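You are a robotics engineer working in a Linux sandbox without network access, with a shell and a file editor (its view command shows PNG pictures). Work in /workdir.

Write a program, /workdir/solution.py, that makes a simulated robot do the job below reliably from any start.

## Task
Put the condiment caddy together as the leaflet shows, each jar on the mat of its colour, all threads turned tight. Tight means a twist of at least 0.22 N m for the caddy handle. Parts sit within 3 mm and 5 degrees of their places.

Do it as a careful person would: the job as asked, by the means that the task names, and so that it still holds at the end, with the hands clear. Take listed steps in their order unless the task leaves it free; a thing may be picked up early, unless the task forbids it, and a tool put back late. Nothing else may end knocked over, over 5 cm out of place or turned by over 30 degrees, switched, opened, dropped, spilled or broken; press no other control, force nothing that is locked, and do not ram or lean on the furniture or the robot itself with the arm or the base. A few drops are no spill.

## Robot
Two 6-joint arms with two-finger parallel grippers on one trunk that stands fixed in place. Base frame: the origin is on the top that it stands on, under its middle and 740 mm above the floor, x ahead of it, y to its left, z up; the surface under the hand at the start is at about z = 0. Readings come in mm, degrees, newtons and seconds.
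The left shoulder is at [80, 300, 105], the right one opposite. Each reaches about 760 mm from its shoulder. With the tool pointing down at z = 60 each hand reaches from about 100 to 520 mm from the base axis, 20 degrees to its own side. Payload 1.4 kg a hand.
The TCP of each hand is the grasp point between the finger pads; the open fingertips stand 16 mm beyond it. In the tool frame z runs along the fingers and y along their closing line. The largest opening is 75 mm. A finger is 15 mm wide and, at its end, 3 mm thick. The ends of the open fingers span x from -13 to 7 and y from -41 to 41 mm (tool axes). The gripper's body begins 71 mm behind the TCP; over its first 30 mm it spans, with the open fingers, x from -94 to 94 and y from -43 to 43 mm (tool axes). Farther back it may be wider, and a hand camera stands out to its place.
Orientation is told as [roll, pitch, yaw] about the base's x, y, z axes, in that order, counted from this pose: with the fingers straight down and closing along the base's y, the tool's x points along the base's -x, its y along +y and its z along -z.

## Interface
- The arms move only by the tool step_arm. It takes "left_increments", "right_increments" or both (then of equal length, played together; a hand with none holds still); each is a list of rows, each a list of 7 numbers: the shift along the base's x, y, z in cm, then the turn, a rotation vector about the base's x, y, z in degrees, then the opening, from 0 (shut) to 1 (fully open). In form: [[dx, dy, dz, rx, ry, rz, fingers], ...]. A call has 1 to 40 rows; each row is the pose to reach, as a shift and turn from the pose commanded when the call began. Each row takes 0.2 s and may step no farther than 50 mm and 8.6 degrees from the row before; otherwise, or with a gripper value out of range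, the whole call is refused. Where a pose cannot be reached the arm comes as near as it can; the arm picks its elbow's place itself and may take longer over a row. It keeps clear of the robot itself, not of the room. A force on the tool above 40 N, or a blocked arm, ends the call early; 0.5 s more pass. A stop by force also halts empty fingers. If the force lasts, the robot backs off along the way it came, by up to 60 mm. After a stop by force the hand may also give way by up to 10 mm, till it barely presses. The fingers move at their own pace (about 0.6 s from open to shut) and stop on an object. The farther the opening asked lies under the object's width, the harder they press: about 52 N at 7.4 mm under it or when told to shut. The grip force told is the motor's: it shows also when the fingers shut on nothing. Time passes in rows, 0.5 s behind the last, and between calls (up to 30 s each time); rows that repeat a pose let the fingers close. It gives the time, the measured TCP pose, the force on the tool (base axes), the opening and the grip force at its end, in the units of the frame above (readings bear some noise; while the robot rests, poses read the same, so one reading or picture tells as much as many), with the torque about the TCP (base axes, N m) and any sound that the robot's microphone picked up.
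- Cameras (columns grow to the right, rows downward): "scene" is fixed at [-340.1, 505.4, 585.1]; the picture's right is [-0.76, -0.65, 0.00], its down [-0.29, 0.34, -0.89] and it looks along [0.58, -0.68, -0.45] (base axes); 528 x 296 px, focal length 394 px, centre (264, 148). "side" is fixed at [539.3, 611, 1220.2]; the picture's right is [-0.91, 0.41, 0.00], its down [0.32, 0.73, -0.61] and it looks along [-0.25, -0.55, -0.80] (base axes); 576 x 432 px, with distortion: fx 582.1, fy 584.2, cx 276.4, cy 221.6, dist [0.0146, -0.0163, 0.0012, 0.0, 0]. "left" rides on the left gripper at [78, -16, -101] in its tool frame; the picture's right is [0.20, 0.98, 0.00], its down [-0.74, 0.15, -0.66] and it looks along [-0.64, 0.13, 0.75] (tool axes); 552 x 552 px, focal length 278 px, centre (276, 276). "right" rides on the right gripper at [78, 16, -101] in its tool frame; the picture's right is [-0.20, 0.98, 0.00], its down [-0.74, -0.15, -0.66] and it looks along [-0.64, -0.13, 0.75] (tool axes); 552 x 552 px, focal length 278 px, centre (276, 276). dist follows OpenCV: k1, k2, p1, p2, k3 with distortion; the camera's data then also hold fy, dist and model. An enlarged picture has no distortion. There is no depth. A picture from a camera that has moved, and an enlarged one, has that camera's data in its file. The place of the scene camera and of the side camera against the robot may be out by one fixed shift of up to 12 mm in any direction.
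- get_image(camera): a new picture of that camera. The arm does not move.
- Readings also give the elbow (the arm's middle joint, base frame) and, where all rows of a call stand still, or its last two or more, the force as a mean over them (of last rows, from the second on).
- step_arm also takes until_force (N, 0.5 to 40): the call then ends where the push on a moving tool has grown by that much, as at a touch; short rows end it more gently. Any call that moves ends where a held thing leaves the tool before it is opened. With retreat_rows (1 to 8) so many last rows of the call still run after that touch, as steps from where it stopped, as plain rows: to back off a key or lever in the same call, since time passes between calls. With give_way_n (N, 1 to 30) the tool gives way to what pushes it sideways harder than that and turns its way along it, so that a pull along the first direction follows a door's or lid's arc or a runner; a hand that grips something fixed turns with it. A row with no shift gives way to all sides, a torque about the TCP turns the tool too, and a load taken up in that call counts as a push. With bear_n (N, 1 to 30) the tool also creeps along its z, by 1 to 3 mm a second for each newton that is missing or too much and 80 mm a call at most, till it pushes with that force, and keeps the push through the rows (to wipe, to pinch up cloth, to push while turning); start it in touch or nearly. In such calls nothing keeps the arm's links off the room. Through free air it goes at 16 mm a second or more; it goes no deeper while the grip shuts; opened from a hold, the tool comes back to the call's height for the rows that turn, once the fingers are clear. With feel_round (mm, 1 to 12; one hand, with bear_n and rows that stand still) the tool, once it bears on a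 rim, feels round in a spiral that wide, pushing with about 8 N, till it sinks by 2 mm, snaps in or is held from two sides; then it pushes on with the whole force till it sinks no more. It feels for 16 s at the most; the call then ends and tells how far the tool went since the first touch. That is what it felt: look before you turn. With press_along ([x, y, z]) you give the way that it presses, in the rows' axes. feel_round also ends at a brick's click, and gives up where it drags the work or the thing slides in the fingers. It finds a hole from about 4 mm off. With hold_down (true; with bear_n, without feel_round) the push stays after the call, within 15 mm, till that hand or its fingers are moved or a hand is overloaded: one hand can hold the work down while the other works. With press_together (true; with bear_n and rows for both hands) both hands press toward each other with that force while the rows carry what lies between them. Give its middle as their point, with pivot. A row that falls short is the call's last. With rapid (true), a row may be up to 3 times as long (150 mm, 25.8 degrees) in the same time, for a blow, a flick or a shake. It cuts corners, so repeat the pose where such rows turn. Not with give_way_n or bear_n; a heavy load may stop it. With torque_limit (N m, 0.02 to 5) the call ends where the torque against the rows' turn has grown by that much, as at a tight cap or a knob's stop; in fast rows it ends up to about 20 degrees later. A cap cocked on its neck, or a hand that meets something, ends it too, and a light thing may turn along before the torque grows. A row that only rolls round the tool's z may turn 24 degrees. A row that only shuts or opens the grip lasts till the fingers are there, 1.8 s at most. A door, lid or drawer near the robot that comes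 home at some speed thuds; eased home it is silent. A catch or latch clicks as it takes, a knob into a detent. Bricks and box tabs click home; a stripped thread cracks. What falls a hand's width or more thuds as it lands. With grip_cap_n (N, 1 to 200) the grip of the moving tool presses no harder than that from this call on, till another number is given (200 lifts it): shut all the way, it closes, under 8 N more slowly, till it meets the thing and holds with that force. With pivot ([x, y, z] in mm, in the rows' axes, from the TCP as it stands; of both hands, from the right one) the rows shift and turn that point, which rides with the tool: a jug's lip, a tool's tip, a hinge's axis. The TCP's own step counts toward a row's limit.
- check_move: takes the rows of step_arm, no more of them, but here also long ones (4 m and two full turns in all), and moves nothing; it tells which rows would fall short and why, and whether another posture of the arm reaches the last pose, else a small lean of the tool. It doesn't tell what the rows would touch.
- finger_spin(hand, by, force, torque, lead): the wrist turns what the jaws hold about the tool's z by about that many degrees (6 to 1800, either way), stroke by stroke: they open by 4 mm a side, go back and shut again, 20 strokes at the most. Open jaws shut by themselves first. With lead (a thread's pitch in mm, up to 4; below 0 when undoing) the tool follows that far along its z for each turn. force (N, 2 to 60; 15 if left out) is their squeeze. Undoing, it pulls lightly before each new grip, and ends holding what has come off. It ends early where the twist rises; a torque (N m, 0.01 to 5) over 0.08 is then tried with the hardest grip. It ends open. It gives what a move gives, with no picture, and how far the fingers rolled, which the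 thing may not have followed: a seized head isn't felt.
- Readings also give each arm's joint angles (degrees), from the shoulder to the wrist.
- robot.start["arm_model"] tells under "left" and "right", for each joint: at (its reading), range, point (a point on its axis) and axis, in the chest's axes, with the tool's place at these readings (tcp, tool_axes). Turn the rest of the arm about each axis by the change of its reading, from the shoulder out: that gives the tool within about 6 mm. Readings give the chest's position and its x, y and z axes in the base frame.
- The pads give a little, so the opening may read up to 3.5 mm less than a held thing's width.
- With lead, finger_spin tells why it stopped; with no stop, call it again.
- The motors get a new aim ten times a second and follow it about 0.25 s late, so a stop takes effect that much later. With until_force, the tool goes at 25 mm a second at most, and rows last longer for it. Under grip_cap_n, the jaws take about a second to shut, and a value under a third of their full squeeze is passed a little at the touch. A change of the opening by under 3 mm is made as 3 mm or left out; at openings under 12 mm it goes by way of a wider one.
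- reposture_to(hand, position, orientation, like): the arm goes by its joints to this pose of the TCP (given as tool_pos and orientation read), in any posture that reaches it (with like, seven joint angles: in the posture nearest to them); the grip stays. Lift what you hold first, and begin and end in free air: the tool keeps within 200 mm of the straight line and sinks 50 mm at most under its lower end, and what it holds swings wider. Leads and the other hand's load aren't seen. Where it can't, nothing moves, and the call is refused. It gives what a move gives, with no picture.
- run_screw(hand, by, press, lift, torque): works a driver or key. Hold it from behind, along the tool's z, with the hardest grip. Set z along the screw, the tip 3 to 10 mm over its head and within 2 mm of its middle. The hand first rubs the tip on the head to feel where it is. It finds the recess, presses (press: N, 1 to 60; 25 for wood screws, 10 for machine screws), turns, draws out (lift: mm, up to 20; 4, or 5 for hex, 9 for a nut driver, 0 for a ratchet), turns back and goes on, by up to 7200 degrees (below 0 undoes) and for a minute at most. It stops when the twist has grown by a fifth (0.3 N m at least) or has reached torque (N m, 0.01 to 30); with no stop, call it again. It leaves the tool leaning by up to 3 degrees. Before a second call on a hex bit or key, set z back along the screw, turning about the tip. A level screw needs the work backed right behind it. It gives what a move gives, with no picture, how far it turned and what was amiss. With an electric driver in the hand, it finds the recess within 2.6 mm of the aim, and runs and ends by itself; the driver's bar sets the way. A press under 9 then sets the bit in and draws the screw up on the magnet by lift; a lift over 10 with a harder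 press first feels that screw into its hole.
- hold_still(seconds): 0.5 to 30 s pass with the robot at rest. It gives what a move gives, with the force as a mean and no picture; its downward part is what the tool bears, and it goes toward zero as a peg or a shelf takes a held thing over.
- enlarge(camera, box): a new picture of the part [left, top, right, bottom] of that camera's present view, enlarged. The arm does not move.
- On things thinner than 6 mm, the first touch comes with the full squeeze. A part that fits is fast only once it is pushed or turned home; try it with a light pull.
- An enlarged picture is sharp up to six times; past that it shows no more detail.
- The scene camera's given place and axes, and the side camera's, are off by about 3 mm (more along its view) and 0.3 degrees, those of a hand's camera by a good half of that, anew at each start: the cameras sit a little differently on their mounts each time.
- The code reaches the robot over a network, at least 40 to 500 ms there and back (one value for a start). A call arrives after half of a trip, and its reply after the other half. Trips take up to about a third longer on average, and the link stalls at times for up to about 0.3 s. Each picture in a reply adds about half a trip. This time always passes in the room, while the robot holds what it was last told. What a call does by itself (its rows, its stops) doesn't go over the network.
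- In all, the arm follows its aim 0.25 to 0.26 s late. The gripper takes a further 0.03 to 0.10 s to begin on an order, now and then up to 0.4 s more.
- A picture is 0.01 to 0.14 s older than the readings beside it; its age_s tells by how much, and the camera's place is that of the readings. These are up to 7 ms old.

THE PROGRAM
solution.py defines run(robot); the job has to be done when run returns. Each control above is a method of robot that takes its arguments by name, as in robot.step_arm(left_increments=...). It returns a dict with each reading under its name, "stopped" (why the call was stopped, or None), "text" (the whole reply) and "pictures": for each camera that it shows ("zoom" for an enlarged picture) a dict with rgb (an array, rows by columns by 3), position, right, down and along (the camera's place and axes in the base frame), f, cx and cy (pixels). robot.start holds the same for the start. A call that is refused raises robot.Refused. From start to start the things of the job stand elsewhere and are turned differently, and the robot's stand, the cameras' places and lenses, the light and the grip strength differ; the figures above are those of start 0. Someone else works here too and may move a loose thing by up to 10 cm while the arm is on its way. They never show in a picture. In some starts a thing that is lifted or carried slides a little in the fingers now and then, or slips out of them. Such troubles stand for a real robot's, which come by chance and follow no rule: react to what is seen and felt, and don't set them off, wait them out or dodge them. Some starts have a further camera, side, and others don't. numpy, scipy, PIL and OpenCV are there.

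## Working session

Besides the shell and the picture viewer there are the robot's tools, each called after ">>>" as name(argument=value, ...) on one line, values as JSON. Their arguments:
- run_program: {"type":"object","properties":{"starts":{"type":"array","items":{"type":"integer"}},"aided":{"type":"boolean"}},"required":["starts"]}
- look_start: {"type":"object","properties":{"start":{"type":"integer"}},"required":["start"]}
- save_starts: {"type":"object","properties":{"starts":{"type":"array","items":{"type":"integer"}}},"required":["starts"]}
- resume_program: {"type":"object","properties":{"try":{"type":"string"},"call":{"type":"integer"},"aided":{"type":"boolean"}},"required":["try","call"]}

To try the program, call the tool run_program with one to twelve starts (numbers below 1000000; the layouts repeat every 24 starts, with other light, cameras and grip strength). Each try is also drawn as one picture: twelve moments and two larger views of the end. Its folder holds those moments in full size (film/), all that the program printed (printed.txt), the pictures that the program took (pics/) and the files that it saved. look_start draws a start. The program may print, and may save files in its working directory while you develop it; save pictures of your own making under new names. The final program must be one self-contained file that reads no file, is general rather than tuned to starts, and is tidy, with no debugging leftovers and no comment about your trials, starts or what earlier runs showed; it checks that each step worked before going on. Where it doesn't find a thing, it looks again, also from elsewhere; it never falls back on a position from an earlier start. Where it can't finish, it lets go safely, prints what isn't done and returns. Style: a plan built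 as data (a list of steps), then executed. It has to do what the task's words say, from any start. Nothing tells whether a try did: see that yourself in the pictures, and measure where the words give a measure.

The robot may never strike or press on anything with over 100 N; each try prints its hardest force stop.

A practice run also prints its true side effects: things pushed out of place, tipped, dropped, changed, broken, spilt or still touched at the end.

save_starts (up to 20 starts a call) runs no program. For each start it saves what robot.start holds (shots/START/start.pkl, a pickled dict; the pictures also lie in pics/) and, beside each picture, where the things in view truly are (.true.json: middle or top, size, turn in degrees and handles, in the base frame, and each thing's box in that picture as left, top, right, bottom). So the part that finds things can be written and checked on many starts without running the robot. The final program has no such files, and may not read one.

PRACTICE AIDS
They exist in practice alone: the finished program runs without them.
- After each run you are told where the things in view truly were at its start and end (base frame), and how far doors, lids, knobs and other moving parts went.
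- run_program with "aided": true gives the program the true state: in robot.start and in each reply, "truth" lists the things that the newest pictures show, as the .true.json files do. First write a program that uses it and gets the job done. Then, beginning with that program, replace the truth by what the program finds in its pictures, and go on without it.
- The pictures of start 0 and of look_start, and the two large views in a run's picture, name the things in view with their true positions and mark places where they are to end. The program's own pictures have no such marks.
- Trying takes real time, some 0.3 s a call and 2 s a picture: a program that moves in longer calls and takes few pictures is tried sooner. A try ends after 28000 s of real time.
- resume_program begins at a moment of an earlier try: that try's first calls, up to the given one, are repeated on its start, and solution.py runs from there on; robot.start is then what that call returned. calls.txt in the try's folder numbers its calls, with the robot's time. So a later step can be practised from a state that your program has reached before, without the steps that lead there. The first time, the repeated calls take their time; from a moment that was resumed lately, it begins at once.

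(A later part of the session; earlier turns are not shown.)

```bash
cd /workdir/runs/004_start0; grep -v '^left\|^chest' printed.txt | cut -c1-420 | head -50; ls pics | grep png; cat calls.txt | cut -c1-150
```

```text
['Refused', 'start']
{'stopped': None, 'text': 'every row is in reach', 'every row is in reach': '', 'pictures': {}}
dt 0.5907886028289795 {} ['stopped', 'text', 't', 'left_tool_pos', 'left_orientation', 'left_contact_force', 'left_wrist_torque', 'left_grip_width', 'left_grasp_force', 'left_joint angles', 'left_elbow', 'right_tool_pos', 'right_orientation', 'right_contact_force', 'right_wrist_torque', 'right_grip_width', 'right_grasp_force', 'right_joint angles', 'right_elbow', "right joints allow a turn about the tool's z of", 'ch
cmd [190, -560, 170] 
 t: 1.6
right_tool_pos: [191.8, -561.7, 169.0]
right_orientation: [0.0, -0.1, -0.2]
right_contact_force: [0.7, -2.8, 1.7]
right_wrist_torque: [0.03, -0.03, 0.05]
right_grip_width: 75.0
right_grasp_force: 0.0
right_joint angles: [-56.2, 10.2, 0.0, 83.4, 86.4, 89.9, -56.0]
right_elbow: [97.1, -356.1, 365.0]
right joints allow a turn about the tool's z of: [180.0, -60.0]
{'stopped': None, 'text': 'every row is in reach', 'every row is in reach': '', 'pictures': {}}
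dt 1.0788354873657227 {} ['stopped', 'text', 't', 'left_tool_pos', 'left_orientation', 'left_contact_force', 'left_wrist_torque', 'left_grip_width', 'left_grasp_force', 'left_joint angles', 'left_elbow', 'right_tool_pos', 'right_orientation', 'right_contact_force', 'right_wrist_torque', 'right_grip_width', 'right_grasp_force', 'right_joint angles', 'right_elbow', "right joints allow a turn about the tool's z of", 'ch
cmd [260, -300, 170] 
 t: 4.4
right_tool_pos: [258.5, -298.3, 169.6]
right_orientation: [0.5, 0.1, -0.2]
right_contact_force: [-2.0, -1.0, -2.2]
right_wrist_torque: [0.0, -0.04, 0.01]
right_grip_width: 75.0
right_grasp_force: 0.0
right_joint angles: [0.0, -5.5, 0.0, 99.7, 86.0, 89.5, 0.2]
right_elbow: [54.8, -300.0, 368.1]
right joints allow a turn about the tool's z of: [100.0, -100.0]
{'stopped': None, 'text': 'every row is in reach', 'every row is in reach': '', 'pictures': {}}
dt 0.60693359375 {} ['stopped', 'text', 't', 'left_tool_pos', 'left_orientation', 'left_contact_force', 'left_mean force', 'left_wrist_torque', 'left_grip_width', 'left_grasp_force', 'left_joint angles', 'left_elbow', 'right_tool_pos', 'right_orientation', 'right_contact_force', 'right_mean force', 'right_wrist_torque', 'right_grip_width', 'right_grasp_force', 'right_joint angles', 'right_elbow', "right joints allow 
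cmd [260, -300, 170] 
 t: 5.9
right_tool_pos: [259.4, -299.9, 169.9]
right_orientation: [0.1, 0.0, -0.1]
right_contact_force: [1.9, -0.3, 1.0]
right_mean force: [-0.35, -0.33, -0.54]
right_wrist_torque: [0.03, -0.01, 0.03]
right_grip_width: 0.0
right_grasp_force: 40.0
right_joint angles: [0.0, -5.5, 0.0, 99.6, 85.9, 89.9, 0.1]
right_elbow: [54.1, -300.1, 368.2]
right joints allow a turn about the tool's z of: [100.0, -100.0]
0.8147203922271729 taken dict_keys(['stopped', 'text', 'taken', 'pictures'])
0.5826089382171631 2.76 times; it has an f, cx and cy of its own dict_keys(['stopped', 'text', '2.76 times; it has an f, cx and cy of its own', 'pictures'])
0.5595390796661377 t: 7.7
right_tool_pos: [259.5, -299.2, 169.8]
right_orientation: [0.2, 0.0, 0.0]
right_contact_force: [0.0, -0.1, -0.2]
right_mean force: [0.32, -0.16, 0.29]
right_wrist_torque: [-0.03, 0.02, 0.0]
right_grip_width: 0.0
000_left.png
000_right.png
000_scene.png
000_side.png
008_right.png
009_zoom.png
011_zoom.png
012_zoom.png
013_zoom.png
1 0.2 s check_move
2 1.6 s step_arm
3 1.6 s check_move
4 4.4 s step_arm
5 4.5 s check_move
6 5.9 s step_arm
7 6.0 s get_image
8 6.1 s enlarge
9 7.7 s hold_still
10 7.8 s enlarge
11 7.8 s enlarge
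12 8.0 s enlarge
```

```bash
cd /workdir/runs/004_start0/pics; python3 -c "
import cv2,numpy as np
a=[cv2.imread(f) for f in ('008_right.png','009_zoom.png')]
b=[cv2.imread(f) for f in ('011_zoom.png','012_zoom.png','013_zoom.png')]
cv2.imwrite('/workdir/pics/m1.png',np.hstack(a))
cv2.imwrite('/workdir/pics/m2.png',cv2.resize(np.hstack([x[:,90:440] for x in b]),None,fx=1.7,fy=1.7,interpolation=cv2.INTER_CUBIC))
"
```

```text
(no output)
```

View /workdir/pics/m1.png

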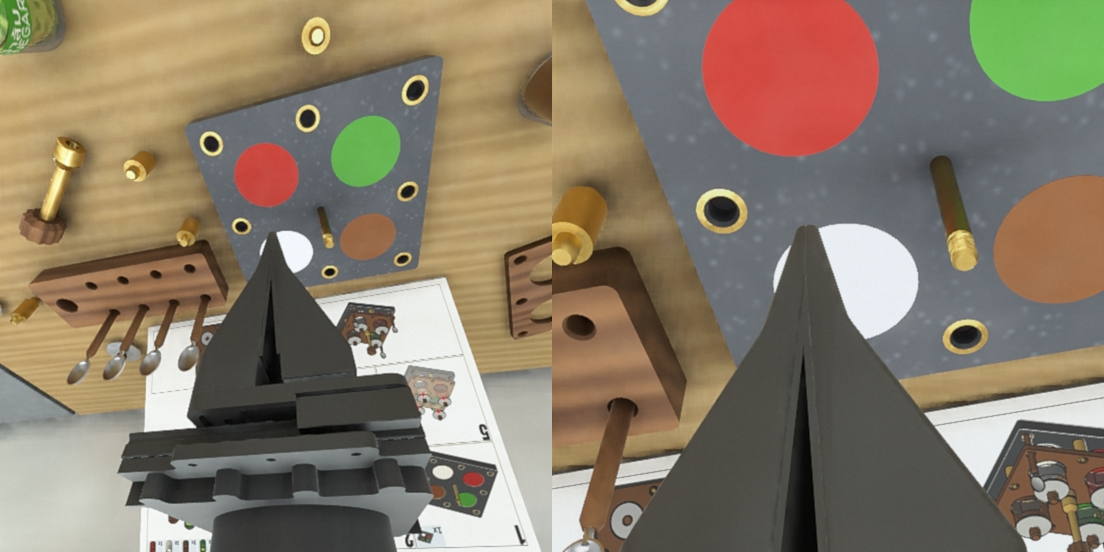

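View /workdir/pics/m2.png

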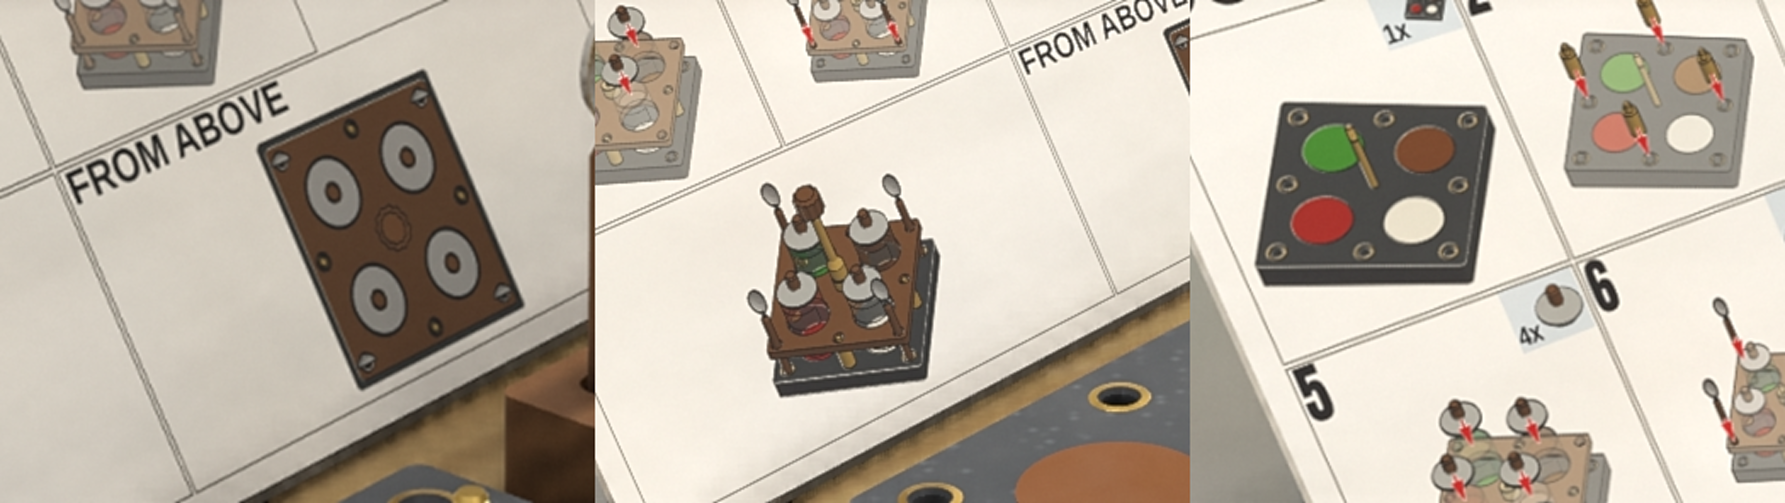

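```bash
cd /workdir; cat > lib/kin.py <<'E'
import numpy as np
from scipy.spatial.transform import Rotation as Rot
R0 = np.diag([-1.0, 1.0, -1.0])
X,Y,Z=np.eye(3)
def rot(axis, deg):
    return Rot.from_rotvec(np.asarray(axis, float) * np.radians(deg)).as_matrix()
def from_rpy(o):
    return Rot.from_euler('xyz', o, degrees=True).as_matrix() @ R0
def to_rpy(R):
    return Rot.from_matrix(R @ R0.T).as_euler('xyz', degrees=True)
def tool_R(yaw, tilt=0.0, side=0.0):
    return rot([0,0,1], yaw) @ rot([0,1,0], -tilt) @ rot([1,0,0],side) @ R0
def rotvec(R): return Rot.from_matrix(R).as_rotvec(degrees=True)
SIDE={'left':1,'right':-1}
UP,FORE,WR,TIP=264.0,252.2,73.94,np.array([44.0,0,166.4])
def fk(hand,q,full=False):
    """q: yaw(ccw), shoulder, elbow, wrist pitch, wrist side, roll"""
    p=np.array([60.0,300.0*SIDE[hand],105.2]); R=rot(Z,q[0]); pts=[p];ax=[Z]
    p=p+R@[20,0,0]; pts.append(p);ax.append(R[:,1]); R=R@rot(Y,q[1])
    p=p+R@[0,0,UP]; pts.append(p);ax.append(R[:,1]); R=R@rot(Y,q[2])
    p=p+R@(rot(Y,-13.76)@[0,0,FORE]); pts.append(p);ax.append(R[:,1]); R=R@rot(Y,q[3])
    p=p+R@[0,0,WR]; pts.append(p);ax.append(R[:,0]); R=R@rot(X,q[4])
    pts.append(p);ax.append(R[:,2]);R=R@rot(Z,q[5])
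    p=p+R@TIP
    return (p,R,np.array(pts),np.array(ax)) if full else (p,R)
def joints(hand,r):
    a=r[hand+'_joint angles']; s=SIDE[hand]
    return np.array([-s*a[0],a[1],a[3],a[4],-s*(a[5]-90),-s*a[6]])
def ik(hand,p,R):
    w=p-R@TIP-[60.0,300.0*SIDE[hand],105.2]
    q0=np.degrees(np.arctan2(w[1],w[0]))
    L=rot(Z,-q0)@R
    pitch=np.arctan2(L[0,2],L[2,2]); side=-np.degrees(np.arcsin(L[1,2]))
    M=(rot(Y,np.degrees(pitch))@rot(X,side)).T@L
    roll=np.degrees(np.arctan2(M[1,0],M[0,0]))
    a=np.hypot(w[0],w[1])-20-WR*np.sin(pitch); b=w[2]-WR*np.cos(pitch)
    c=(a*a+b*b-UP*UP-FORE*FORE)/(2*UP*FORE)
    if abs(c)>1: return None
    e=np.arccos(c)
    q1=np.degrees(np.arctan2(a,b)-np.arctan2(FORE*np.sin(e),UP+FORE*np.cos(e)))
    q2=np.degrees(e)+13.76
    return np.array([q0,q1,q2,(np.degrees(pitch)-q1-q2+180)%360-180,side,roll])
def ok(q,m=2):
    return q is not None and abs(q[0])<140 and -88+m<q[1]<118-m and 20<q[2]<175-m and abs(q[3])<88-m and abs(q[4])<88-m and abs(q[5])<118-m
E
cat > /tmp/t.py <<'E'
import sys; sys.path.insert(0,'/workdir/lib')
from kin import *
import pickle
np.set_printoptions(precision=2,suppress=True)
for i in (0,1,5):
    s=pickle.load(open(f'/workdir/shots/{i}/start.pkl','rb'))
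    for h in ('left','right'):
        q=joints(h,s); p,R=fk(h,q)
        print(q,p-s[h+'_tool_pos'],to_rpy(R)-s[h+'_orientation'],ik(h,np.array(s[h+'_tool_pos']),from_rpy(s[h+'_orientation'])))
        c=s['pictures'][h]; R=from_rpy(s[h+'_orientation'])
        print('   ',R.T@(c['position']-s[h+'_tool_pos']),(R.T@np.array([c['right'],c['down'],c['along']]).T).T.round(4).tolist(),c['f'])
E
python3 /tmp/t.py
```

```text
[-0.4 25.  76.  80.6  0.2 -0.4] [ 0.17  0.09 -0.01] [0.01 0.   0.  ] [-0.41 24.96 76.06 80.58  0.21 -0.41]
    [  76.87  -16.05 -101.64] [[0.2028, 0.9793, -0.0019], [-0.7386, 0.1516, -0.657], [-0.6431, 0.1346, 0.7539]] 277.9
[-62.   21.3  80.1  77.9  -0.1 -61.9] [-0.05 -0.   -0.19] [ 0.03 -0.02  0.  ] [-61.98  21.29  80.07  77.92  -0.07 -61.88]
    [  78.33   16.   -101.22] [[-0.2025, 0.9793, -0.0016], [-0.7385, -0.1538, -0.6566], [-0.6432, -0.1317, 0.7543]] 277.9
[-0.4 25.4 73.3 82.1  0.2 -0.4] [-0.11 -0.24 -0.28] [0.01 0.1  0.  ] [-0.36 25.33 73.32 82.05  0.2  -0.36]
    [  77.05  -16.46 -101.91] [[0.2034, 0.9791, 0.0013], [-0.7393, 0.1543, -0.6555], [-0.642, 0.1324, 0.7552]] 277.9
[-55.4   2.2 102.4  74.9   0.3 -55.4] [-0.02 -0.1  -0.15] [0.02 0.06 0.1 ] [-55.42   2.15 102.41  74.89   0.26 -55.32]
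    [  78.15   16.2  -101.51] [[-0.2019, 0.9794, 0.0011], [-0.7386, -0.1515, -0.6569], [-0.6432, -0.1335, 0.754]] 277.9
[-0.4 25.2 75.6 79.7  0.2 -0.4] [-0.14 -0.15  0.25] [0. 0. 0.] [-0.38 25.23 75.61 79.65  0.2  -0.38]
    [  77.39  -16.36 -101.67] [[0.2037, 0.979, 0.0013], [-0.7387, 0.1545, -0.6561], [-0.6425, 0.1327, 0.7547]] 277.9
[-78.4  17.3  85.5  77.1   0.  -77.8] [-0.   -0.16  0.23] [-0.1  -0.02  0.  ] [-78.39  17.36  85.48  77.16  -0.   -77.79]
    [  77.97   16.28 -101.1 ] [[-0.202, 0.9794, 0.002], [-0.7388, -0.151, -0.6567], [-0.6429, -0.134, 0.7541]] 277.9
```

```bash
cd /workdir; cat > lib/mv.py <<'E'
import pickle, cv2, time
class Arm:
    def __init__(s,robot,hand):
        s.robot,s.hand=robot,hand; s.take(robot.start); s.cp,s.cR=s.p,s.R; s.g=s.r[hand+'_grip_width']/75
    def take(s,r):
        s.r=r; s.p=np.array(r[s.hand+'_tool_pos']); s.R=from_rpy(r[s.hand+'_orientation']); s.q=joints(s.hand,r)
        s.F=np.array(r[s.hand+'_contact_force']); s.w=r[s.hand+'_grip_width']
    def go(s,p,R=None,g=None,step=25,hold=1,**kw):
        R=s.cR if R is None else R; g=s.g if g is None else g
        d=np.array(p)-s.cp; rv=rotvec(R@s.cR.T)
        n=int(max(np.linalg.norm(d)/step,np.linalg.norm(rv)/7))+1
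        rows=[[float(x) for x in (*(d*min(k/n,1)/10),*(rv*min(k/n,1)),g)] for k in range(1,n+1+hold)]
        r=s.robot.step_arm(**{s.hand+'_increments':rows},**kw)
        s.take(r); s.g=g
        if r['stopped']: print('STOP',r['stopped']); s.cp,s.cR=s.p,s.R
        else: s.cp,s.cR=np.array(p,float),R
        return r
LOG=[]
def snap(a,tag='',box=None):
    p=a.robot.get_image(camera=a.hand)['pictures'][a.hand] if box is None else a.robot.enlarge(camera=a.hand,box=box)['pictures']['zoom']
    LOG.append(dict(tag=tag,hand=a.hand,r={k:v for k,v in a.r.items() if k!='pictures'},pic=p,cp=a.cp,cR=a.cR))
    return p
def dump(): pickle.dump(LOG,open('log.pkl','wb'))
E
cat > exp.py <<'E'
def run(robot):
    s=robot.start
    tr={t['name']:t for t in s['truth']} if isinstance(s['truth'],list) else s['truth']
    b=np.array(tr['caddy base']['centre']); b[2]=16
    hand='right' if b[1]<0 else 'left'
    a=Arm(robot,hand); root=np.array([60,300*SIDE[hand],0])
    rng=np.random.default_rng(1)
    a.go(a.p*[1,1,0]+[-20,0,150],tool_R(0,5))
    n=0
    while n<40:
        yaw=rng.uniform(-100,100); tilt=rng.uniform(-10,30); side=rng.uniform(-15,15)
        R=tool_R(yaw,tilt,side)
        p=b+[rng.uniform(-170,40),rng.uniform(-200,200),rng.uniform(140,230)]
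        q=ik(hand,p,R)
        if not ok(q,4) or p[0]>370 or np.hypot(*(p-root)[:2])<130: continue
        c=p+R@[78,0,-101]
        if c[2]<190 or np.hypot(*(c-root)[:2])<130 or c[0]>400: continue
        v=R.T@(b-c); v/=np.linalg.norm(v)
        if v@[-0.3,0,0.95]<0.9: continue
        good=True
        for k in np.linspace(0,1,10):
            pp=a.cp+(p-a.cp)*k; RR=Rot.from_rotvec(np.radians(rotvec(R@a.cR.T))*k).as_matrix()@a.cR
            if not ok(ik(hand,pp,RR),1) or np.hypot(*(pp+RR@[78,0,-101]-root)[:2])<130 or (pp+RR@[78,0,-101])[0]>400: good=False
        if not good: continue
        a.go(p,R,1,hold=3,step=35)
        snap(a,'cal'); n+=1
        print(n,a.q,(a.p-p).round(1),rotvec(a.R@R.T).round(1),a.F)
    dump()
E
cat lib/kin.py lib/mv.py exp.py > solution.py
```

```text
(no output)
```

>>> run_program(starts=[0], aided=true)

```text
start 0: the program ran to its end; ended at 122 s after 81 calls; force stops 0; side effects: none; picture: runs/005_start0/film.png
truly, at the start (base frame, mm): caddy base middle [318.0, -266.0, 42.0], turned 1.0 degrees; ring plate middle [491.0, 63.0, 12.0], turned -71.0 degrees; brass pillar middle [187.0, -257.0, 22.0], turned -134.0 degrees; condiment spoon middle [404.0, -420.0, 69.0], turned -90.0 degrees; chilli flake jar middle [110.0, -533.0, 35.0], turned 102.0 degrees; jar lid middle [369.0, -741.0, 15.0], turned 48.0 degrees; brass pillar middle [241.0, -418.0, 22.0], turned 95.0 degrees; condiment spoon middle [404.0, -462.0, 69.0], turned -90.0 degrees; sugar jar middle [168.0, 82.0, 35.0], turned -160.0 degrees; jar lid middle [207.0, 249.0, 15.0], turned 147.0 degrees; brass pillar middle [313.0, -404.0, 22.0], turned -60.0 degrees; condiment spoon middle [404.0, -504.0, 69.0], turned -90.0 degrees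; fish sauce jar middle [257.0, -71.0, 35.0], turned -120.0 degrees; jar lid middle [269.0, 87.0, 15.0], turned -106.0 degrees; brass pillar middle [381.0, -667.0, 22.0], turned 85.0 degrees; condiment spoon middle [404.0, -546.0, 69.0], turned -90.0 degrees
truly, at the end (base frame, mm): caddy base middle [318.0, -266.0, 42.0], turned 1.0 degrees; ring plate middle [491.0, 63.0, 12.0], turned -71.0 degrees; brass pillar middle [187.0, -257.0, 22.0], turned -134.0 degrees; condiment spoon middle [404.0, -420.0, 69.0], turned -90.0 degrees; chilli flake jar middle [110.0, -533.0, 35.0], turned 102.0 degrees; jar lid middle [369.0, -741.0, 15.0], turned 48.0 degrees; brass pillar middle [241.0, -418.0, 22.0], turned 95.0 degrees; condiment spoon middle [404.0, -462.0, 69.0], turned -90.0 degrees; sugar jar middle [168.0, 82.0, 35.0], turned -160.0 degrees; jar lid middle [207.0, 249.0, 15.0], turned 147.0 degrees; brass pillar middle [313.0, -404.0, 22.0], turned -60.0 degrees; condiment spoon middle [404.0, -504.0, 69.0], turned -90.0 degrees; fish sauce jar middle [257.0, -71.0, 35.0], turned -120.0 degrees; jar lid middle [269.0, 87.0, 15.0], turned -106.0 degrees; brass pillar middle [381.0, -667.0, 22.0], turned 85.0 degrees; condiment spoon middle [404.0, -546.0, 69.0], turned -90.0 degrees
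 0.1  0.4 -0.2]
14 [ 17.8  -0.4  92.9  81.1  -3.5 -25.8] [-0.  -0.  -2.1] [ 0.5 -0.3  0.3] [-0.7 -1.  -1.9]
15 [-25.8  -4.8  90.6  79.9 -25.1 -78.2] [ 0.2 -0.9 -0.5] [-0.2  0.1 -0.1] [-1.5  1.3 -1.5]
16 [ 43.1  -1.2  93.5  81.9  26.5 102.5] [ 0.   0.6 -0.5] [ 0.2  0.  -0. ] [-0.6 -1.4 -0.8]
17 [ 14.3   0.6  95.8  77.8   2.9 -55.7] [0.2 2.3 1.4] [ 0.  -0.4 -0.1] [-0.2  0.3 -0.2]
18 [ 30.7  -7.7 100.8  74.9  27.6  41.2] [ 0.6  0.3 -1.2] [0.2 0.1 0.2] [ 0.9 -0.7 -0.1]
19 [ 30.8  -7.9 104.   74.8   3.7 -41.4] [-0.1 -1.9 -0.4] [ 0.  -0.2 -0.4] [-0.9 -0.8 -2.1]
20 [ 0.2 -8.6 98.9 70.3  3.5  7.8] [-2.7  1.7 -0.1] [-0.1  0.2  0.8] [-1.4  1.  -1.3]
21 [33.  -5.8 97.1 78.7 16.9 92.3] [-1.5  0.   0.7] [0.1 0.1 0.3] [-0.4 -1.5 -1.3]
22 [ 2.410e+01 -1.000e-01  8.960e+01  8.400e+01  1.940e+01  1.117e+02] [-0.3  1.9  1. ] [ 0.1 -0.1  0.6] [-1.3  0.5 -1.4]
23 [ 17.  -11.8  96.9  83.2   9.2 -73.5] [ 2.4 -0.2  0.1] [-0.1 -0.3 -0.2] [1.8 0.3 0.7]
24 [17.  -0.5 82.9 83.3  1.7 44.4] [ 0.2 -0.5 -0.2] [-0.3  0.   0.2] [0.5 0.  1.1]
25 [-37.7  -5.9  90.7  82.8 -28.4 -40.7] [ 0.1 -1.1 -1.4] [-0.3  0.2 -0.4] [-0.3  0.6 -1.2]
26 [  3.9  -8.6  94.   70.4 -11.5 -13.7] [-1.8 -1.1 -2.2] [0.3 0.2 0.3] [-0.7 -0.9 -0.2]
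27 [-16.3  -6.5  96.6  81.5 -25.5 -55.7] [ 0.2 -0.8  1.5] [-0.3  0.   0. ] [-0.9  0.9 -0.5]
28 [ -7.3 -10.2  93.1  75.4   4.1  11.2] [ 1.2 -0.5  0.2] [ 0.2 -0.2 -0.1] [-1.7 -0.3 -1. ]
29 [-13.1 -11.5  94.6  80.2   6.6  35. ] [3.5 0.7 0.4] [-0.  -0.4  0.7] [1.3 0.2 0.9]
30 [-12.3  -7.5 101.9  75.9 -10.7  72.8] [-0.8 -2.2  1.5] [-0.2 -0.1  0.5] [ 0.1 -1.3  0.3]
31 [  1.1  -6.1 103.   77.5 -10.7  41.5] [ 1.3 -0.7  1.3] [ 0.3 -0.5 -0.3] [-0.4 -0.4  0.7]
32 [ -4.9 -20.  111.2  80.7  -8.5 -93.5] [ 1.7 -0.3 -0.4] [-0.2 -0.   0.2] [ 0.5 -0.3  0.1]
33 [30.1 -0.3 97.4 69.5 22.4 39.8] [-0.1  0.6  0.5] [ 0.1 -0.1  0. ] [1.4 0.2 1. ]
34 [  2.  -26.4 115.7  76.5  -8.5 -85.2] [1.7 0.4 0.4] [ 0.  -0.2 -0.2] [0.2 0.8 0.6]
35 [-33.1  -5.2 102.   73.8 -23.1 -58.8] [-1.8  0.4 -0.4] [-0.3  0.4  0.3] [ 0.3  0.2 -1.1]
36 [ 12.9  -4.2 101.2  83.    5.9 -12.6] [ 1.1  1.1 -0.4] [ 0.3 -0.3  0.1] [-0.4 -1.7 -1.6]
37 [ -3.6  -8.8 104.   63.2   4.6  29.7] [ 0.3  1.5 -0.2] [0.2 0.3 0.6] [ 0.1 -0.6  0.6]
38 [-12.   -3.6  82.2  84.    1.8  10.5] [-1.2 -0.2  0.1] [-0.1  0.  -0. ] [-0.5  0.6 -2.2]
39 [ 1.610e+01 -5.900e+00  1.011e+02  8.150e+01  1.000e-01  2.280e+01] [-0.5 -1.9  2.2] [-0.1 -0.5 -0. ] [ 0.6 -0.9  0.3]
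40 [-20.   -6.9  99.3  76.6  -5.2   7.2] [-1.7 -0.1 -0.8] [-0.5  0.4 -0. ] [-0.6  0.2 -0.1]
```

```bash
cd /workdir; cat > lib/vis0.py <<'E'
import cv2, numpy as np
from scipy.ndimage import map_coordinates
from scipy.optimize import least_squares
from kin import *
def cam_of(p): return np.array(p['position'],float), np.array([p['right'],p['down'],p['along']],float).T
def orth(R):
    u,_,v=np.linalg.svd(R); return u@v
def proj(P,c,R,pic):
    v=(np.asarray(P,float)-c)@R
    return np.stack([v[...,0]/v[...,2]*pic['f']+pic['cx'],v[...,1]/v[...,2]*pic.get('fy',pic['f'])+pic['cy']],-1)
def back(uv,z,c,R,pic):
    uv=np.asarray(uv,float)
    d=np.stack([(uv[...,0]-pic['cx'])/pic['f'],(uv[...,1]-pic['cy'])/pic['f'],np.ones(uv.shape[:-1])],-1)@R.T
    return c+d*((z-c[2])/d[...,2])[...,None]
def ortho(pic,c,R,z,x0,x1,y0,y1,s):
    xs,ys=np.meshgrid(np.arange(x0,x1,1/s),np.arange(y1,y0,-1/s))
    uv=proj(np.stack([xs,ys,0*xs+z],-1),c,R,pic).astype(np.float32)-0.5
    return cv2.remap(pic['rgb'],uv[...,0],uv[...,1],cv2.INTER_CUBIC)
E
cat > /tmp/t.py <<'E'
import sys; sys.path.insert(0,'/workdir/lib')
from vis0 import *
import json
f='/workdir/runs/003_start0/pics/006_zoom'
p=json.load(open(f+'.json')); p['rgb']=cv2.imread(f+'.png'); c,R=cam_of(p)
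o=ortho(p,c,R,16,318-120,318+120,-266-120,-266+120,4)
import pickle
L=pickle.load(open('/workdir/runs/005_start0/log.pkl','rb'))
ims=[]
for l in L[:4]:
    p=l['pic']; c,R=cam_of(p); ims.append(ortho(p,c,R,16,318-120,318+120,-266-120,-266+120,2)[:,:,::-1])
cv2.imwrite('/workdir/pics/m1.png',np.hstack([o,np.vstack([np.hstack(ims[:2]),np.hstack(ims[2:])])]))
E
python3 /tmp/t.py
```

```text
(no output)
```

View /workdir/pics/m1.png

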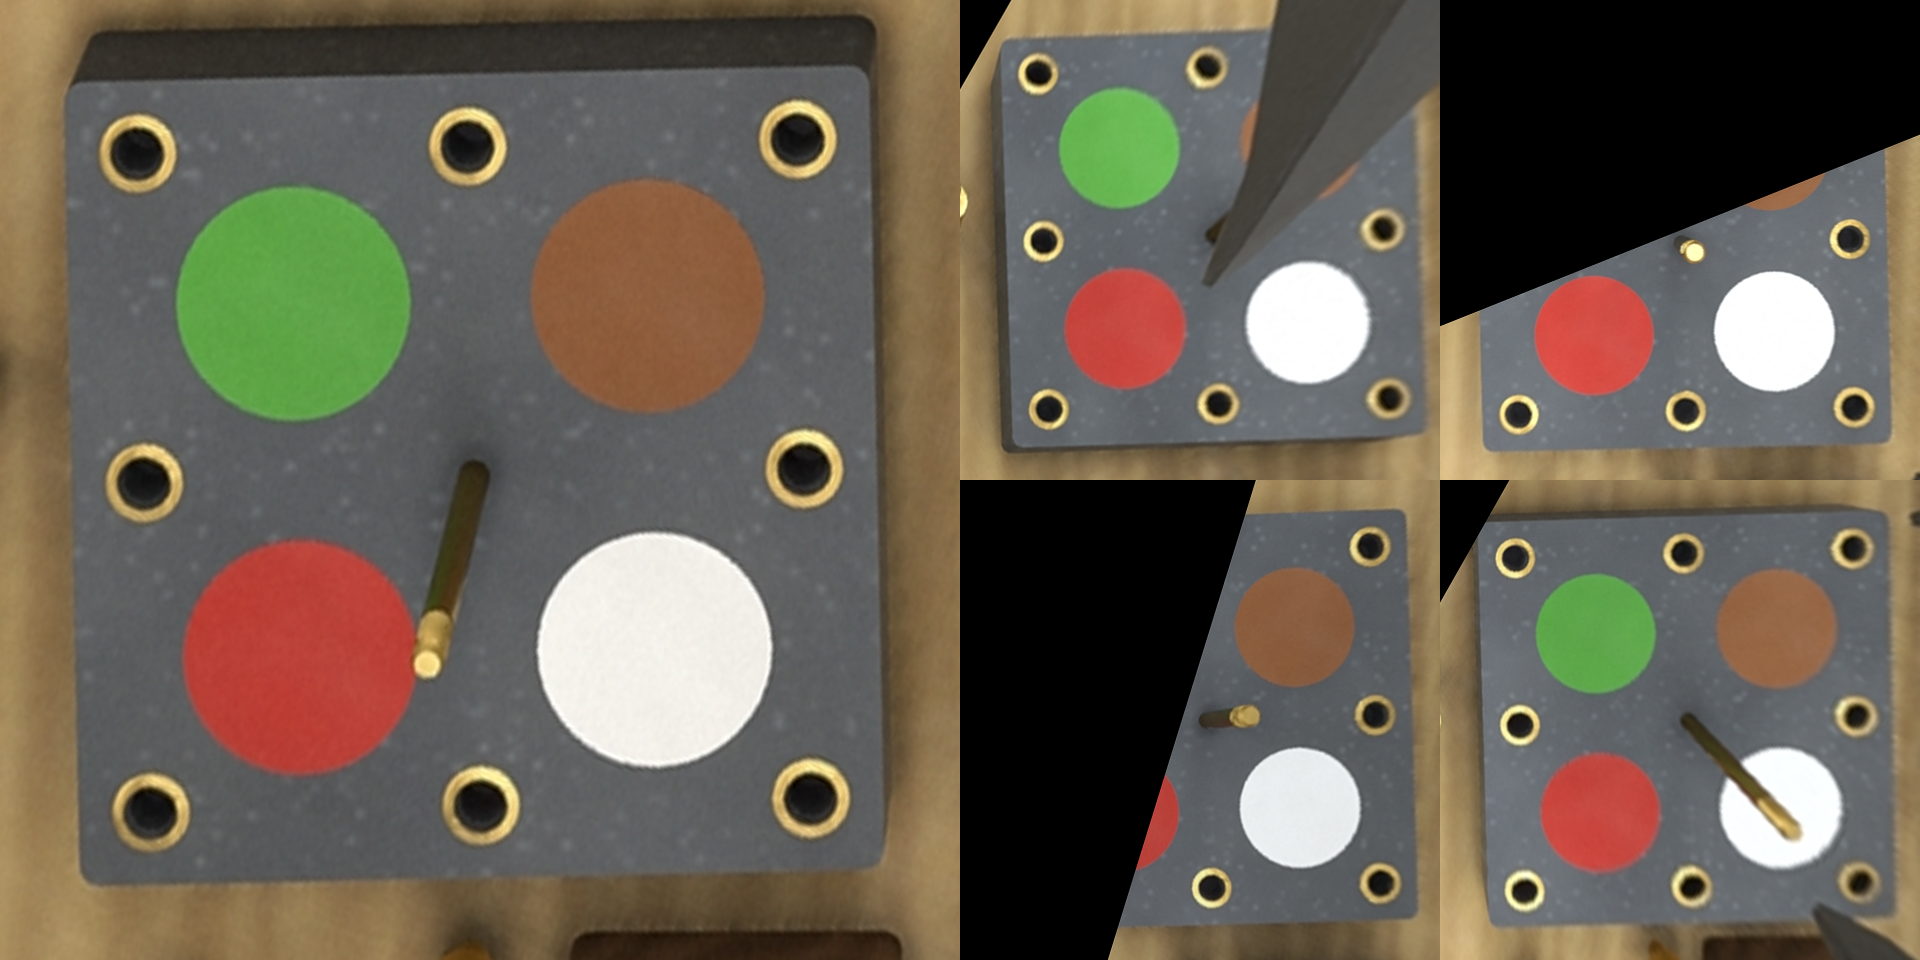

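```bash
cd /workdir; cat >> lib/vis0.py <<'E'
def circle(cx,cy,z,r,n):
    a=np.arange(n)*2*np.pi/n
    return np.stack([cx+r*np.cos(a),cy+r*np.sin(a),z+0*a],1),np.stack([np.cos(a),np.sin(a),0*a],1)
def sample(img,uv):
    uv=uv.astype(np.float32)-0.5
    return cv2.remap(img,uv[...,0],uv[...,1],cv2.INTER_LINEAR,borderMode=cv2.BORDER_REPLICATE)
def edges(img,uv,nrm,w,col):
    s=np.arange(-w-1,w+1.01,0.5)
    prof=sample(img,uv[:,None]+nrm[:,None]*s[None,:,None])
    g=((prof[:,4:]-prof[:,:-4])*col[:,None]).sum(-1); s=s[2:-2]
    k=np.clip(np.argmax(g*np.exp(-0.3*(s/w)**2),1),1,len(s)-2); i=np.arange(len(k))
    a,b,c=g[i,k-1],g[i,k],g[i,k+1]
    off=s[k]+0.25*np.clip((a-c)/np.minimum(a-2*b+c,-1e-6),-2,2)
    h,wd=img.shape[:2]
    good=(b>15)&(b>=a)&(b>=c)&(uv[:,0]>3)&(uv[:,1]>3)&(uv[:,0]<wd-3)&(uv[:,1]<h-3)
    return uv+nrm*off[:,None],good
GREY=np.array([100,102,108.])
def base_model(g):
    zs,s,m,rm,ro,ri,hw=g
    P=[];N=[];C=[];K=[]
    def add(pn,a,b,k):
        d=np.array(b,float)-a; P.append(pn[0]);N.append(pn[1]);C.append(np.tile(d/np.linalg.norm(d),(len(pn[0]),1)));K.append(np.full(len(pn[0]),k))
    for (x,y),c in zip([(-1,1),(1,1),(-1,-1),(1,-1)],[(90,180,75),(150,95,60),(200,60,50),(240,240,240)]):
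        add(circle(x*m,y*m,0.3,rm,48),c,GREY,0)
    for x in(-1,0,1):
        for y in(-1,0,1):
            if x or y:
                add(circle(x*s,y*s,zs,ro,20),(225,195,120),GREY,1)
                add(circle(x*s,y*s,zs,ri,16),(30,30,30),(225,195,120),2)
    t=np.linspace(-85,85,20)
    for k in range(4):
        R=rot(Z,90*k); add((np.stack([0*t+hw,t,0*t],1)@R.T,np.tile(R[:,0],(20,1))),GREY,(190,160,100),3)
    return map(np.concatenate,(P,N,C,K))
def fit(pic,c,R,P,N,C,ws=(10,6,3,2,2)):
    img=cv2.GaussianBlur(pic['rgb'].astype(np.float32),(0,0),0.6)
    for w in ws:
        uv=proj(P,c,R,pic); t=proj(P+0.1*np.cross(Z,N),c,R,pic)-uv
        n=np.stack([t[:,1],-t[:,0]],1); n/=np.linalg.norm(n,axis=1)[:,None]
        n*=np.sign(((proj(P+0.1*N,c,R,pic)-uv)*n).sum(1))[:,None]
        e,good=edges(img,uv,n,w,C)
        f=lambda x:((proj(P[good],c+x[:3],rot(x[3:],1)@R,pic)-e[good])*n[good]).sum(1)
        x=least_squares(f,np.zeros(6),loss='cauchy',f_scale=w/6).x; res=f(x)
        c=c+x[:3];R=rot(x[3:],1)@R
    return c,R,e,n,good,res
def coarse(pic,c,R,B,Rb):
    o=ortho(pic,c,R,B[2],B[0]-130,B[0]+130,B[1]-130,B[1]+130,1).astype(np.float32)
    f=np.dstack([o[...,0]-o[...,1],o[...,2]-o[...,1]])
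    t=np.full((200,200,3),GREY,np.float32)
    for (x,y),cc in zip([(-1,1),(1,1),(-1,-1),(1,-1)],[(90,180,75),(150,95,60),(200,60,50),(240,240,240)]):
        p=Rb@[x*44,y*44,0]; cv2.circle(t,(int(100+p[0]),int(100-p[1])),29,cc,-1)
    t=np.dstack([t[...,0]-t[...,1],t[...,2]-t[...,1]])
    m=cv2.matchTemplate(f,t,cv2.TM_CCOEFF); j,i=np.unravel_index(m.argmax(),m.shape)
    return c-[i-30,30-j,0]
E
cat > cal1.py <<'E'
import sys; sys.path.insert(0,'/workdir/lib')
from vis0 import *
import pickle
np.set_printoptions(precision=2,suppress=True,linewidth=150)
L=pickle.load(open(sys.argv[1]+'/log.pkl','rb'))
B=np.array([float(sys.argv[2]),float(sys.argv[3]),16]);Rb=rot(Z,float(sys.argv[4]))
g=np.array([0.3,82,44,29,9.6,6.3,100])
P,N,C,K=base_model(g)
out=[]
for l in L:
    pic=l['pic']; c0,R0_=cam_of(pic);R0_=orth(R0_)
    c=coarse(pic,c0,R0_,B,Rb)
    c,R,e,n,good,res=fit(pic,c,R0_,P@Rb.T+B,N@Rb.T,C)
    inl=good.copy(); inl[good]=abs(res)<0.8
    out.append((l,c,R,e,n,inl))
    print(inl.sum(),res[abs(res)<0.8].std().round(2),c-c0,rotvec(R@R0_.T),[res[(K[good]==k)&(abs(res)<1)].mean().round(2) for k in range(4)].__repr__().replace('np.float64',''))
pickle.dump([({k:v for k,v in l.items() if k!='pic'}|{'pic':{k:v for k,v in l['pic'].items() if k!='rgb'}},*r) for l,*r in out],open(sys.argv[1]+'/fit.pkl','wb'))
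E
python3 cal1.py runs/005_start0 318 -266 1
```

```text
398 0.27 [-1.03  2.51 -6.06] [ 0.3   0.45 -0.67] [(-0.19), (-0.16), (0.16), (0.1)]
248 0.21 [ 2.37  0.83 -4.7 ] [ 0.11  0.61 -0.47] [(-0.16), (0.02), (-0.22), (0.0)]
262 0.18 [ 0.97  0.95 -4.55] [-0.01  0.63 -0.76] [(-0.11), (-0.06), (-0.14), (0.02)]
452 0.26 [ 2.29  0.31 -5.48] [-0.47  0.28 -0.71] [(-0.09), (-0.19), (0.14), (0.19)]
449 0.29 [ 2.28 -0.16 -6.28] [-0.69  0.04 -0.65] [(-0.11), (-0.26), (0.27), (0.21)]
391 0.23 [ 0.81  1.28 -5.21] [-0.46  0.36 -0.43] [(-0.13), (-0.16), (0.05), (0.08)]
424 0.32 [ 1.67 -0.59 -5.56] [-0.55  0.31 -0.41] [(-0.14), (-0.3), (0.32), (0.4)]
462 0.29 [ 1.    0.35 -5.58] [-0.53  0.47 -0.69] [(-0.11), (-0.25), (0.26), (0.17)]
378 0.26 [ 0.78  0.23 -5.72] [-0.42  0.21 -0.64] [(-0.15), (-0.2), (0.14), (0.13)]
235 0.19 [ 1.14  2.26 -4.63] [ 0.12  0.63 -0.51] [(-0.15), (-0.04), (-0.13), (0.01)]
344 0.23 [ 0.01  0.4  -5.21] [-0.53  0.47 -0.72] [(-0.13), (-0.14), (0.05), (0.07)]
359 0.2 [-1.12  0.94 -4.04] [-0.62  0.45 -0.49] [(-0.11), (-0.06), (-0.09), (0.02)]
451 0.26 [-1.84  1.83 -5.56] [-0.06  0.74 -0.45] [(-0.11), (-0.17), (0.08), (0.1)]
415 0.2 [-0.35  1.01 -4.1 ] [-0.49  0.41 -0.75] [(-0.12), (-0.08), (-0.06), (-0.01)]
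407 0.25 [-1.85  2.88 -5.85] [ 0.28  0.82 -0.52] [(-0.13), (-0.17), (0.12), (0.07)]
460 0.29 [ 2.69 -0.86 -6.17] [-0.54  0.15 -0.63] [(-0.11), (-0.28), (0.26), (0.16)]
436 0.2 [-0.72  1.97 -4.71] [-0.35  0.43 -0.47] [(-0.11), (-0.05), (-0.11), (0.04)]
376 0.24 [ 1.73  0.14 -5.35] [-0.34  0.35 -0.66] [(-0.13), (-0.14), (0.02), (0.11)]
389 0.21 [-0.85  0.19 -4.63] [-0.68  0.27 -0.76] [(-0.13), (-0.05), (-0.14), (-0.01)]
282 0.18 [ 0.01  2.14 -4.73] [ 0.02  0.57 -0.39] [(-0.11), (-0.05), (-0.0), (0.02)]
466 0.29 [ 2.82 -1.12 -6.08] [-0.44  0.3  -0.72] [(-0.09), (-0.21), (0.23), (0.17)]
475 0.26 [ 1.73 -0.61 -5.82] [-0.3   0.4  -0.37] [(-0.09), (-0.15), (0.17), (0.03)]
479 0.21 [-1.78  1.38 -5.28] [-0.3   0.39 -0.47] [(-0.09), (-0.14), (0.1), (0.07)]
436 0.23 [ 1.61  0.78 -5.15] [-0.5   0.55 -0.62] [(-0.1), (-0.17), (0.1), (0.04)]
304 0.26 [-0.05  3.43 -4.34] [ 0.48  0.7  -0.48] [(-0.15), (-0.18), (0.15), (0.12)]
264 0.19 [-0.13  0.82 -4.04] [-0.15  0.91 -0.76] [(-0.1), (-0.06), (-0.06), (-0.04)]
404 0.26 [-0.93  2.58 -4.26] [-0.04  0.79 -0.45] [(-0.16), (-0.16), (0.05), (0.13)]
238 0.19 [ 0.49  1.04 -4.9 ] [ 0.3   0.61 -0.69] [(-0.18), (-0.04), (-0.02), (0.08)]
216 0.2 [ 1.31  1.59 -4.83] [ 0.34  0.5  -0.43] [(-0.24), (-0.03), (-0.1), (0.06)]
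490 0.21 [ 2.07 -0.86 -5.82] [-0.01  0.67 -0.64] [(-0.11), (-0.05), (-0.06), (-0.06)]
478 0.2 [ 2.71  0.46 -4.94] [-0.34  0.64 -0.76] [(-0.11), (-0.12), (0.02), (0.07)]
462 0.25 [-1.83  1.76 -5.55] [-0.19  0.51 -0.5 ] [(-0.09), (-0.21), (0.14), (0.06)]
337 0.22 [ 1.26  0.8  -5.19] [-0.45  0.37 -0.59] [(-0.12), (-0.12), (0.05), (0.06)]
454 0.23 [-1.89  1.15 -5.67] [-0.25  0.52 -0.51] [(-0.11), (-0.15), (0.03), (0.06)]
423 0.29 [-0.33  3.43 -4.87] [ 0.38  0.69 -0.43] [(-0.19), (-0.21), (0.11), (0.07)]
457 0.22 [ 1.05  1.66 -4.63] [-0.3   0.3  -0.74] [(-0.11), (-0.12), (0.0), (0.14)]
255 0.22 [ 1.05  1.74 -4.74] [ 0.15  0.62 -0.42] [(-0.18), (-0.04), (-0.23), (0.03)]
230 0.18 [ 0.13  1.85 -4.81] [ 0.18  0.51 -0.48] [(-0.2), (-0.1), (-0.07), (0.09)]
464 0.25 [ 2.03  1.26 -4.88] [-0.6   0.37 -0.75] [(-0.12), (-0.16), (0.09), (0.05)]
319 0.19 [ 1.03  2.39 -4.79] [ 0.15  0.54 -0.49] [(-0.13), (-0.05), (-0.07), (0.06)]
```

```bash
cd /workdir; cat > cal2.py <<'E'
import sys; sys.path.insert(0,'/workdir/lib')
from vis0 import *
import pickle
np.set_printoptions(precision=3,suppress=True,linewidth=150)
O=pickle.load(open(sys.argv[1]+'/fit.pkl','rb'))
B=np.array([float(sys.argv[2]),float(sys.argv[3]),16]);Rb=rot(Z,float(sys.argv[4]))
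def f(x):
    g=np.array([x[0],82,*x[1:6]]); P,N,C,K=base_model(g); P=P@Rb.T+B
    r=[]
    for i,(l,c,R,e,n,inl) in enumerate(O):
        d=x[11+6*i:17+6*i]; pic=dict(l['pic']); pic['f']+=x[6]; pic['cx']+=x[7]; pic['cy']+=x[8]
        r.append(((proj(P[inl],c+d[:3],rot(d[3:],1)@R,pic)-e[inl])*n[inl]).sum(1)+x[9]*np.array([0,1,-1,0])[K[inl]])
    return np.concatenate(r+[[x[10]]])
x=np.r_[0.3,44,29,9.6,6.3,100,np.zeros(5+6*len(O))]
s=least_squares(f,x,method='lm',max_nfev=2000)
print(s.x[:11],s.fun.std())
E
time python3 cal2.py runs/005_start0 318 -266 1; sed -i 's/n<40/n<24/; s/^        print(n,a.q.*//' exp.py; cat lib/kin.py lib/mv.py exp.py > solution.py
```

```text
[ 0.205 43.999 29.106  9.098  6.91  99.95   0.188  0.086  0.289  0.681  0.   ] 0.1693124659634356
real	0m15.396s
user	0m14.084s
sys	0m1.728s
```

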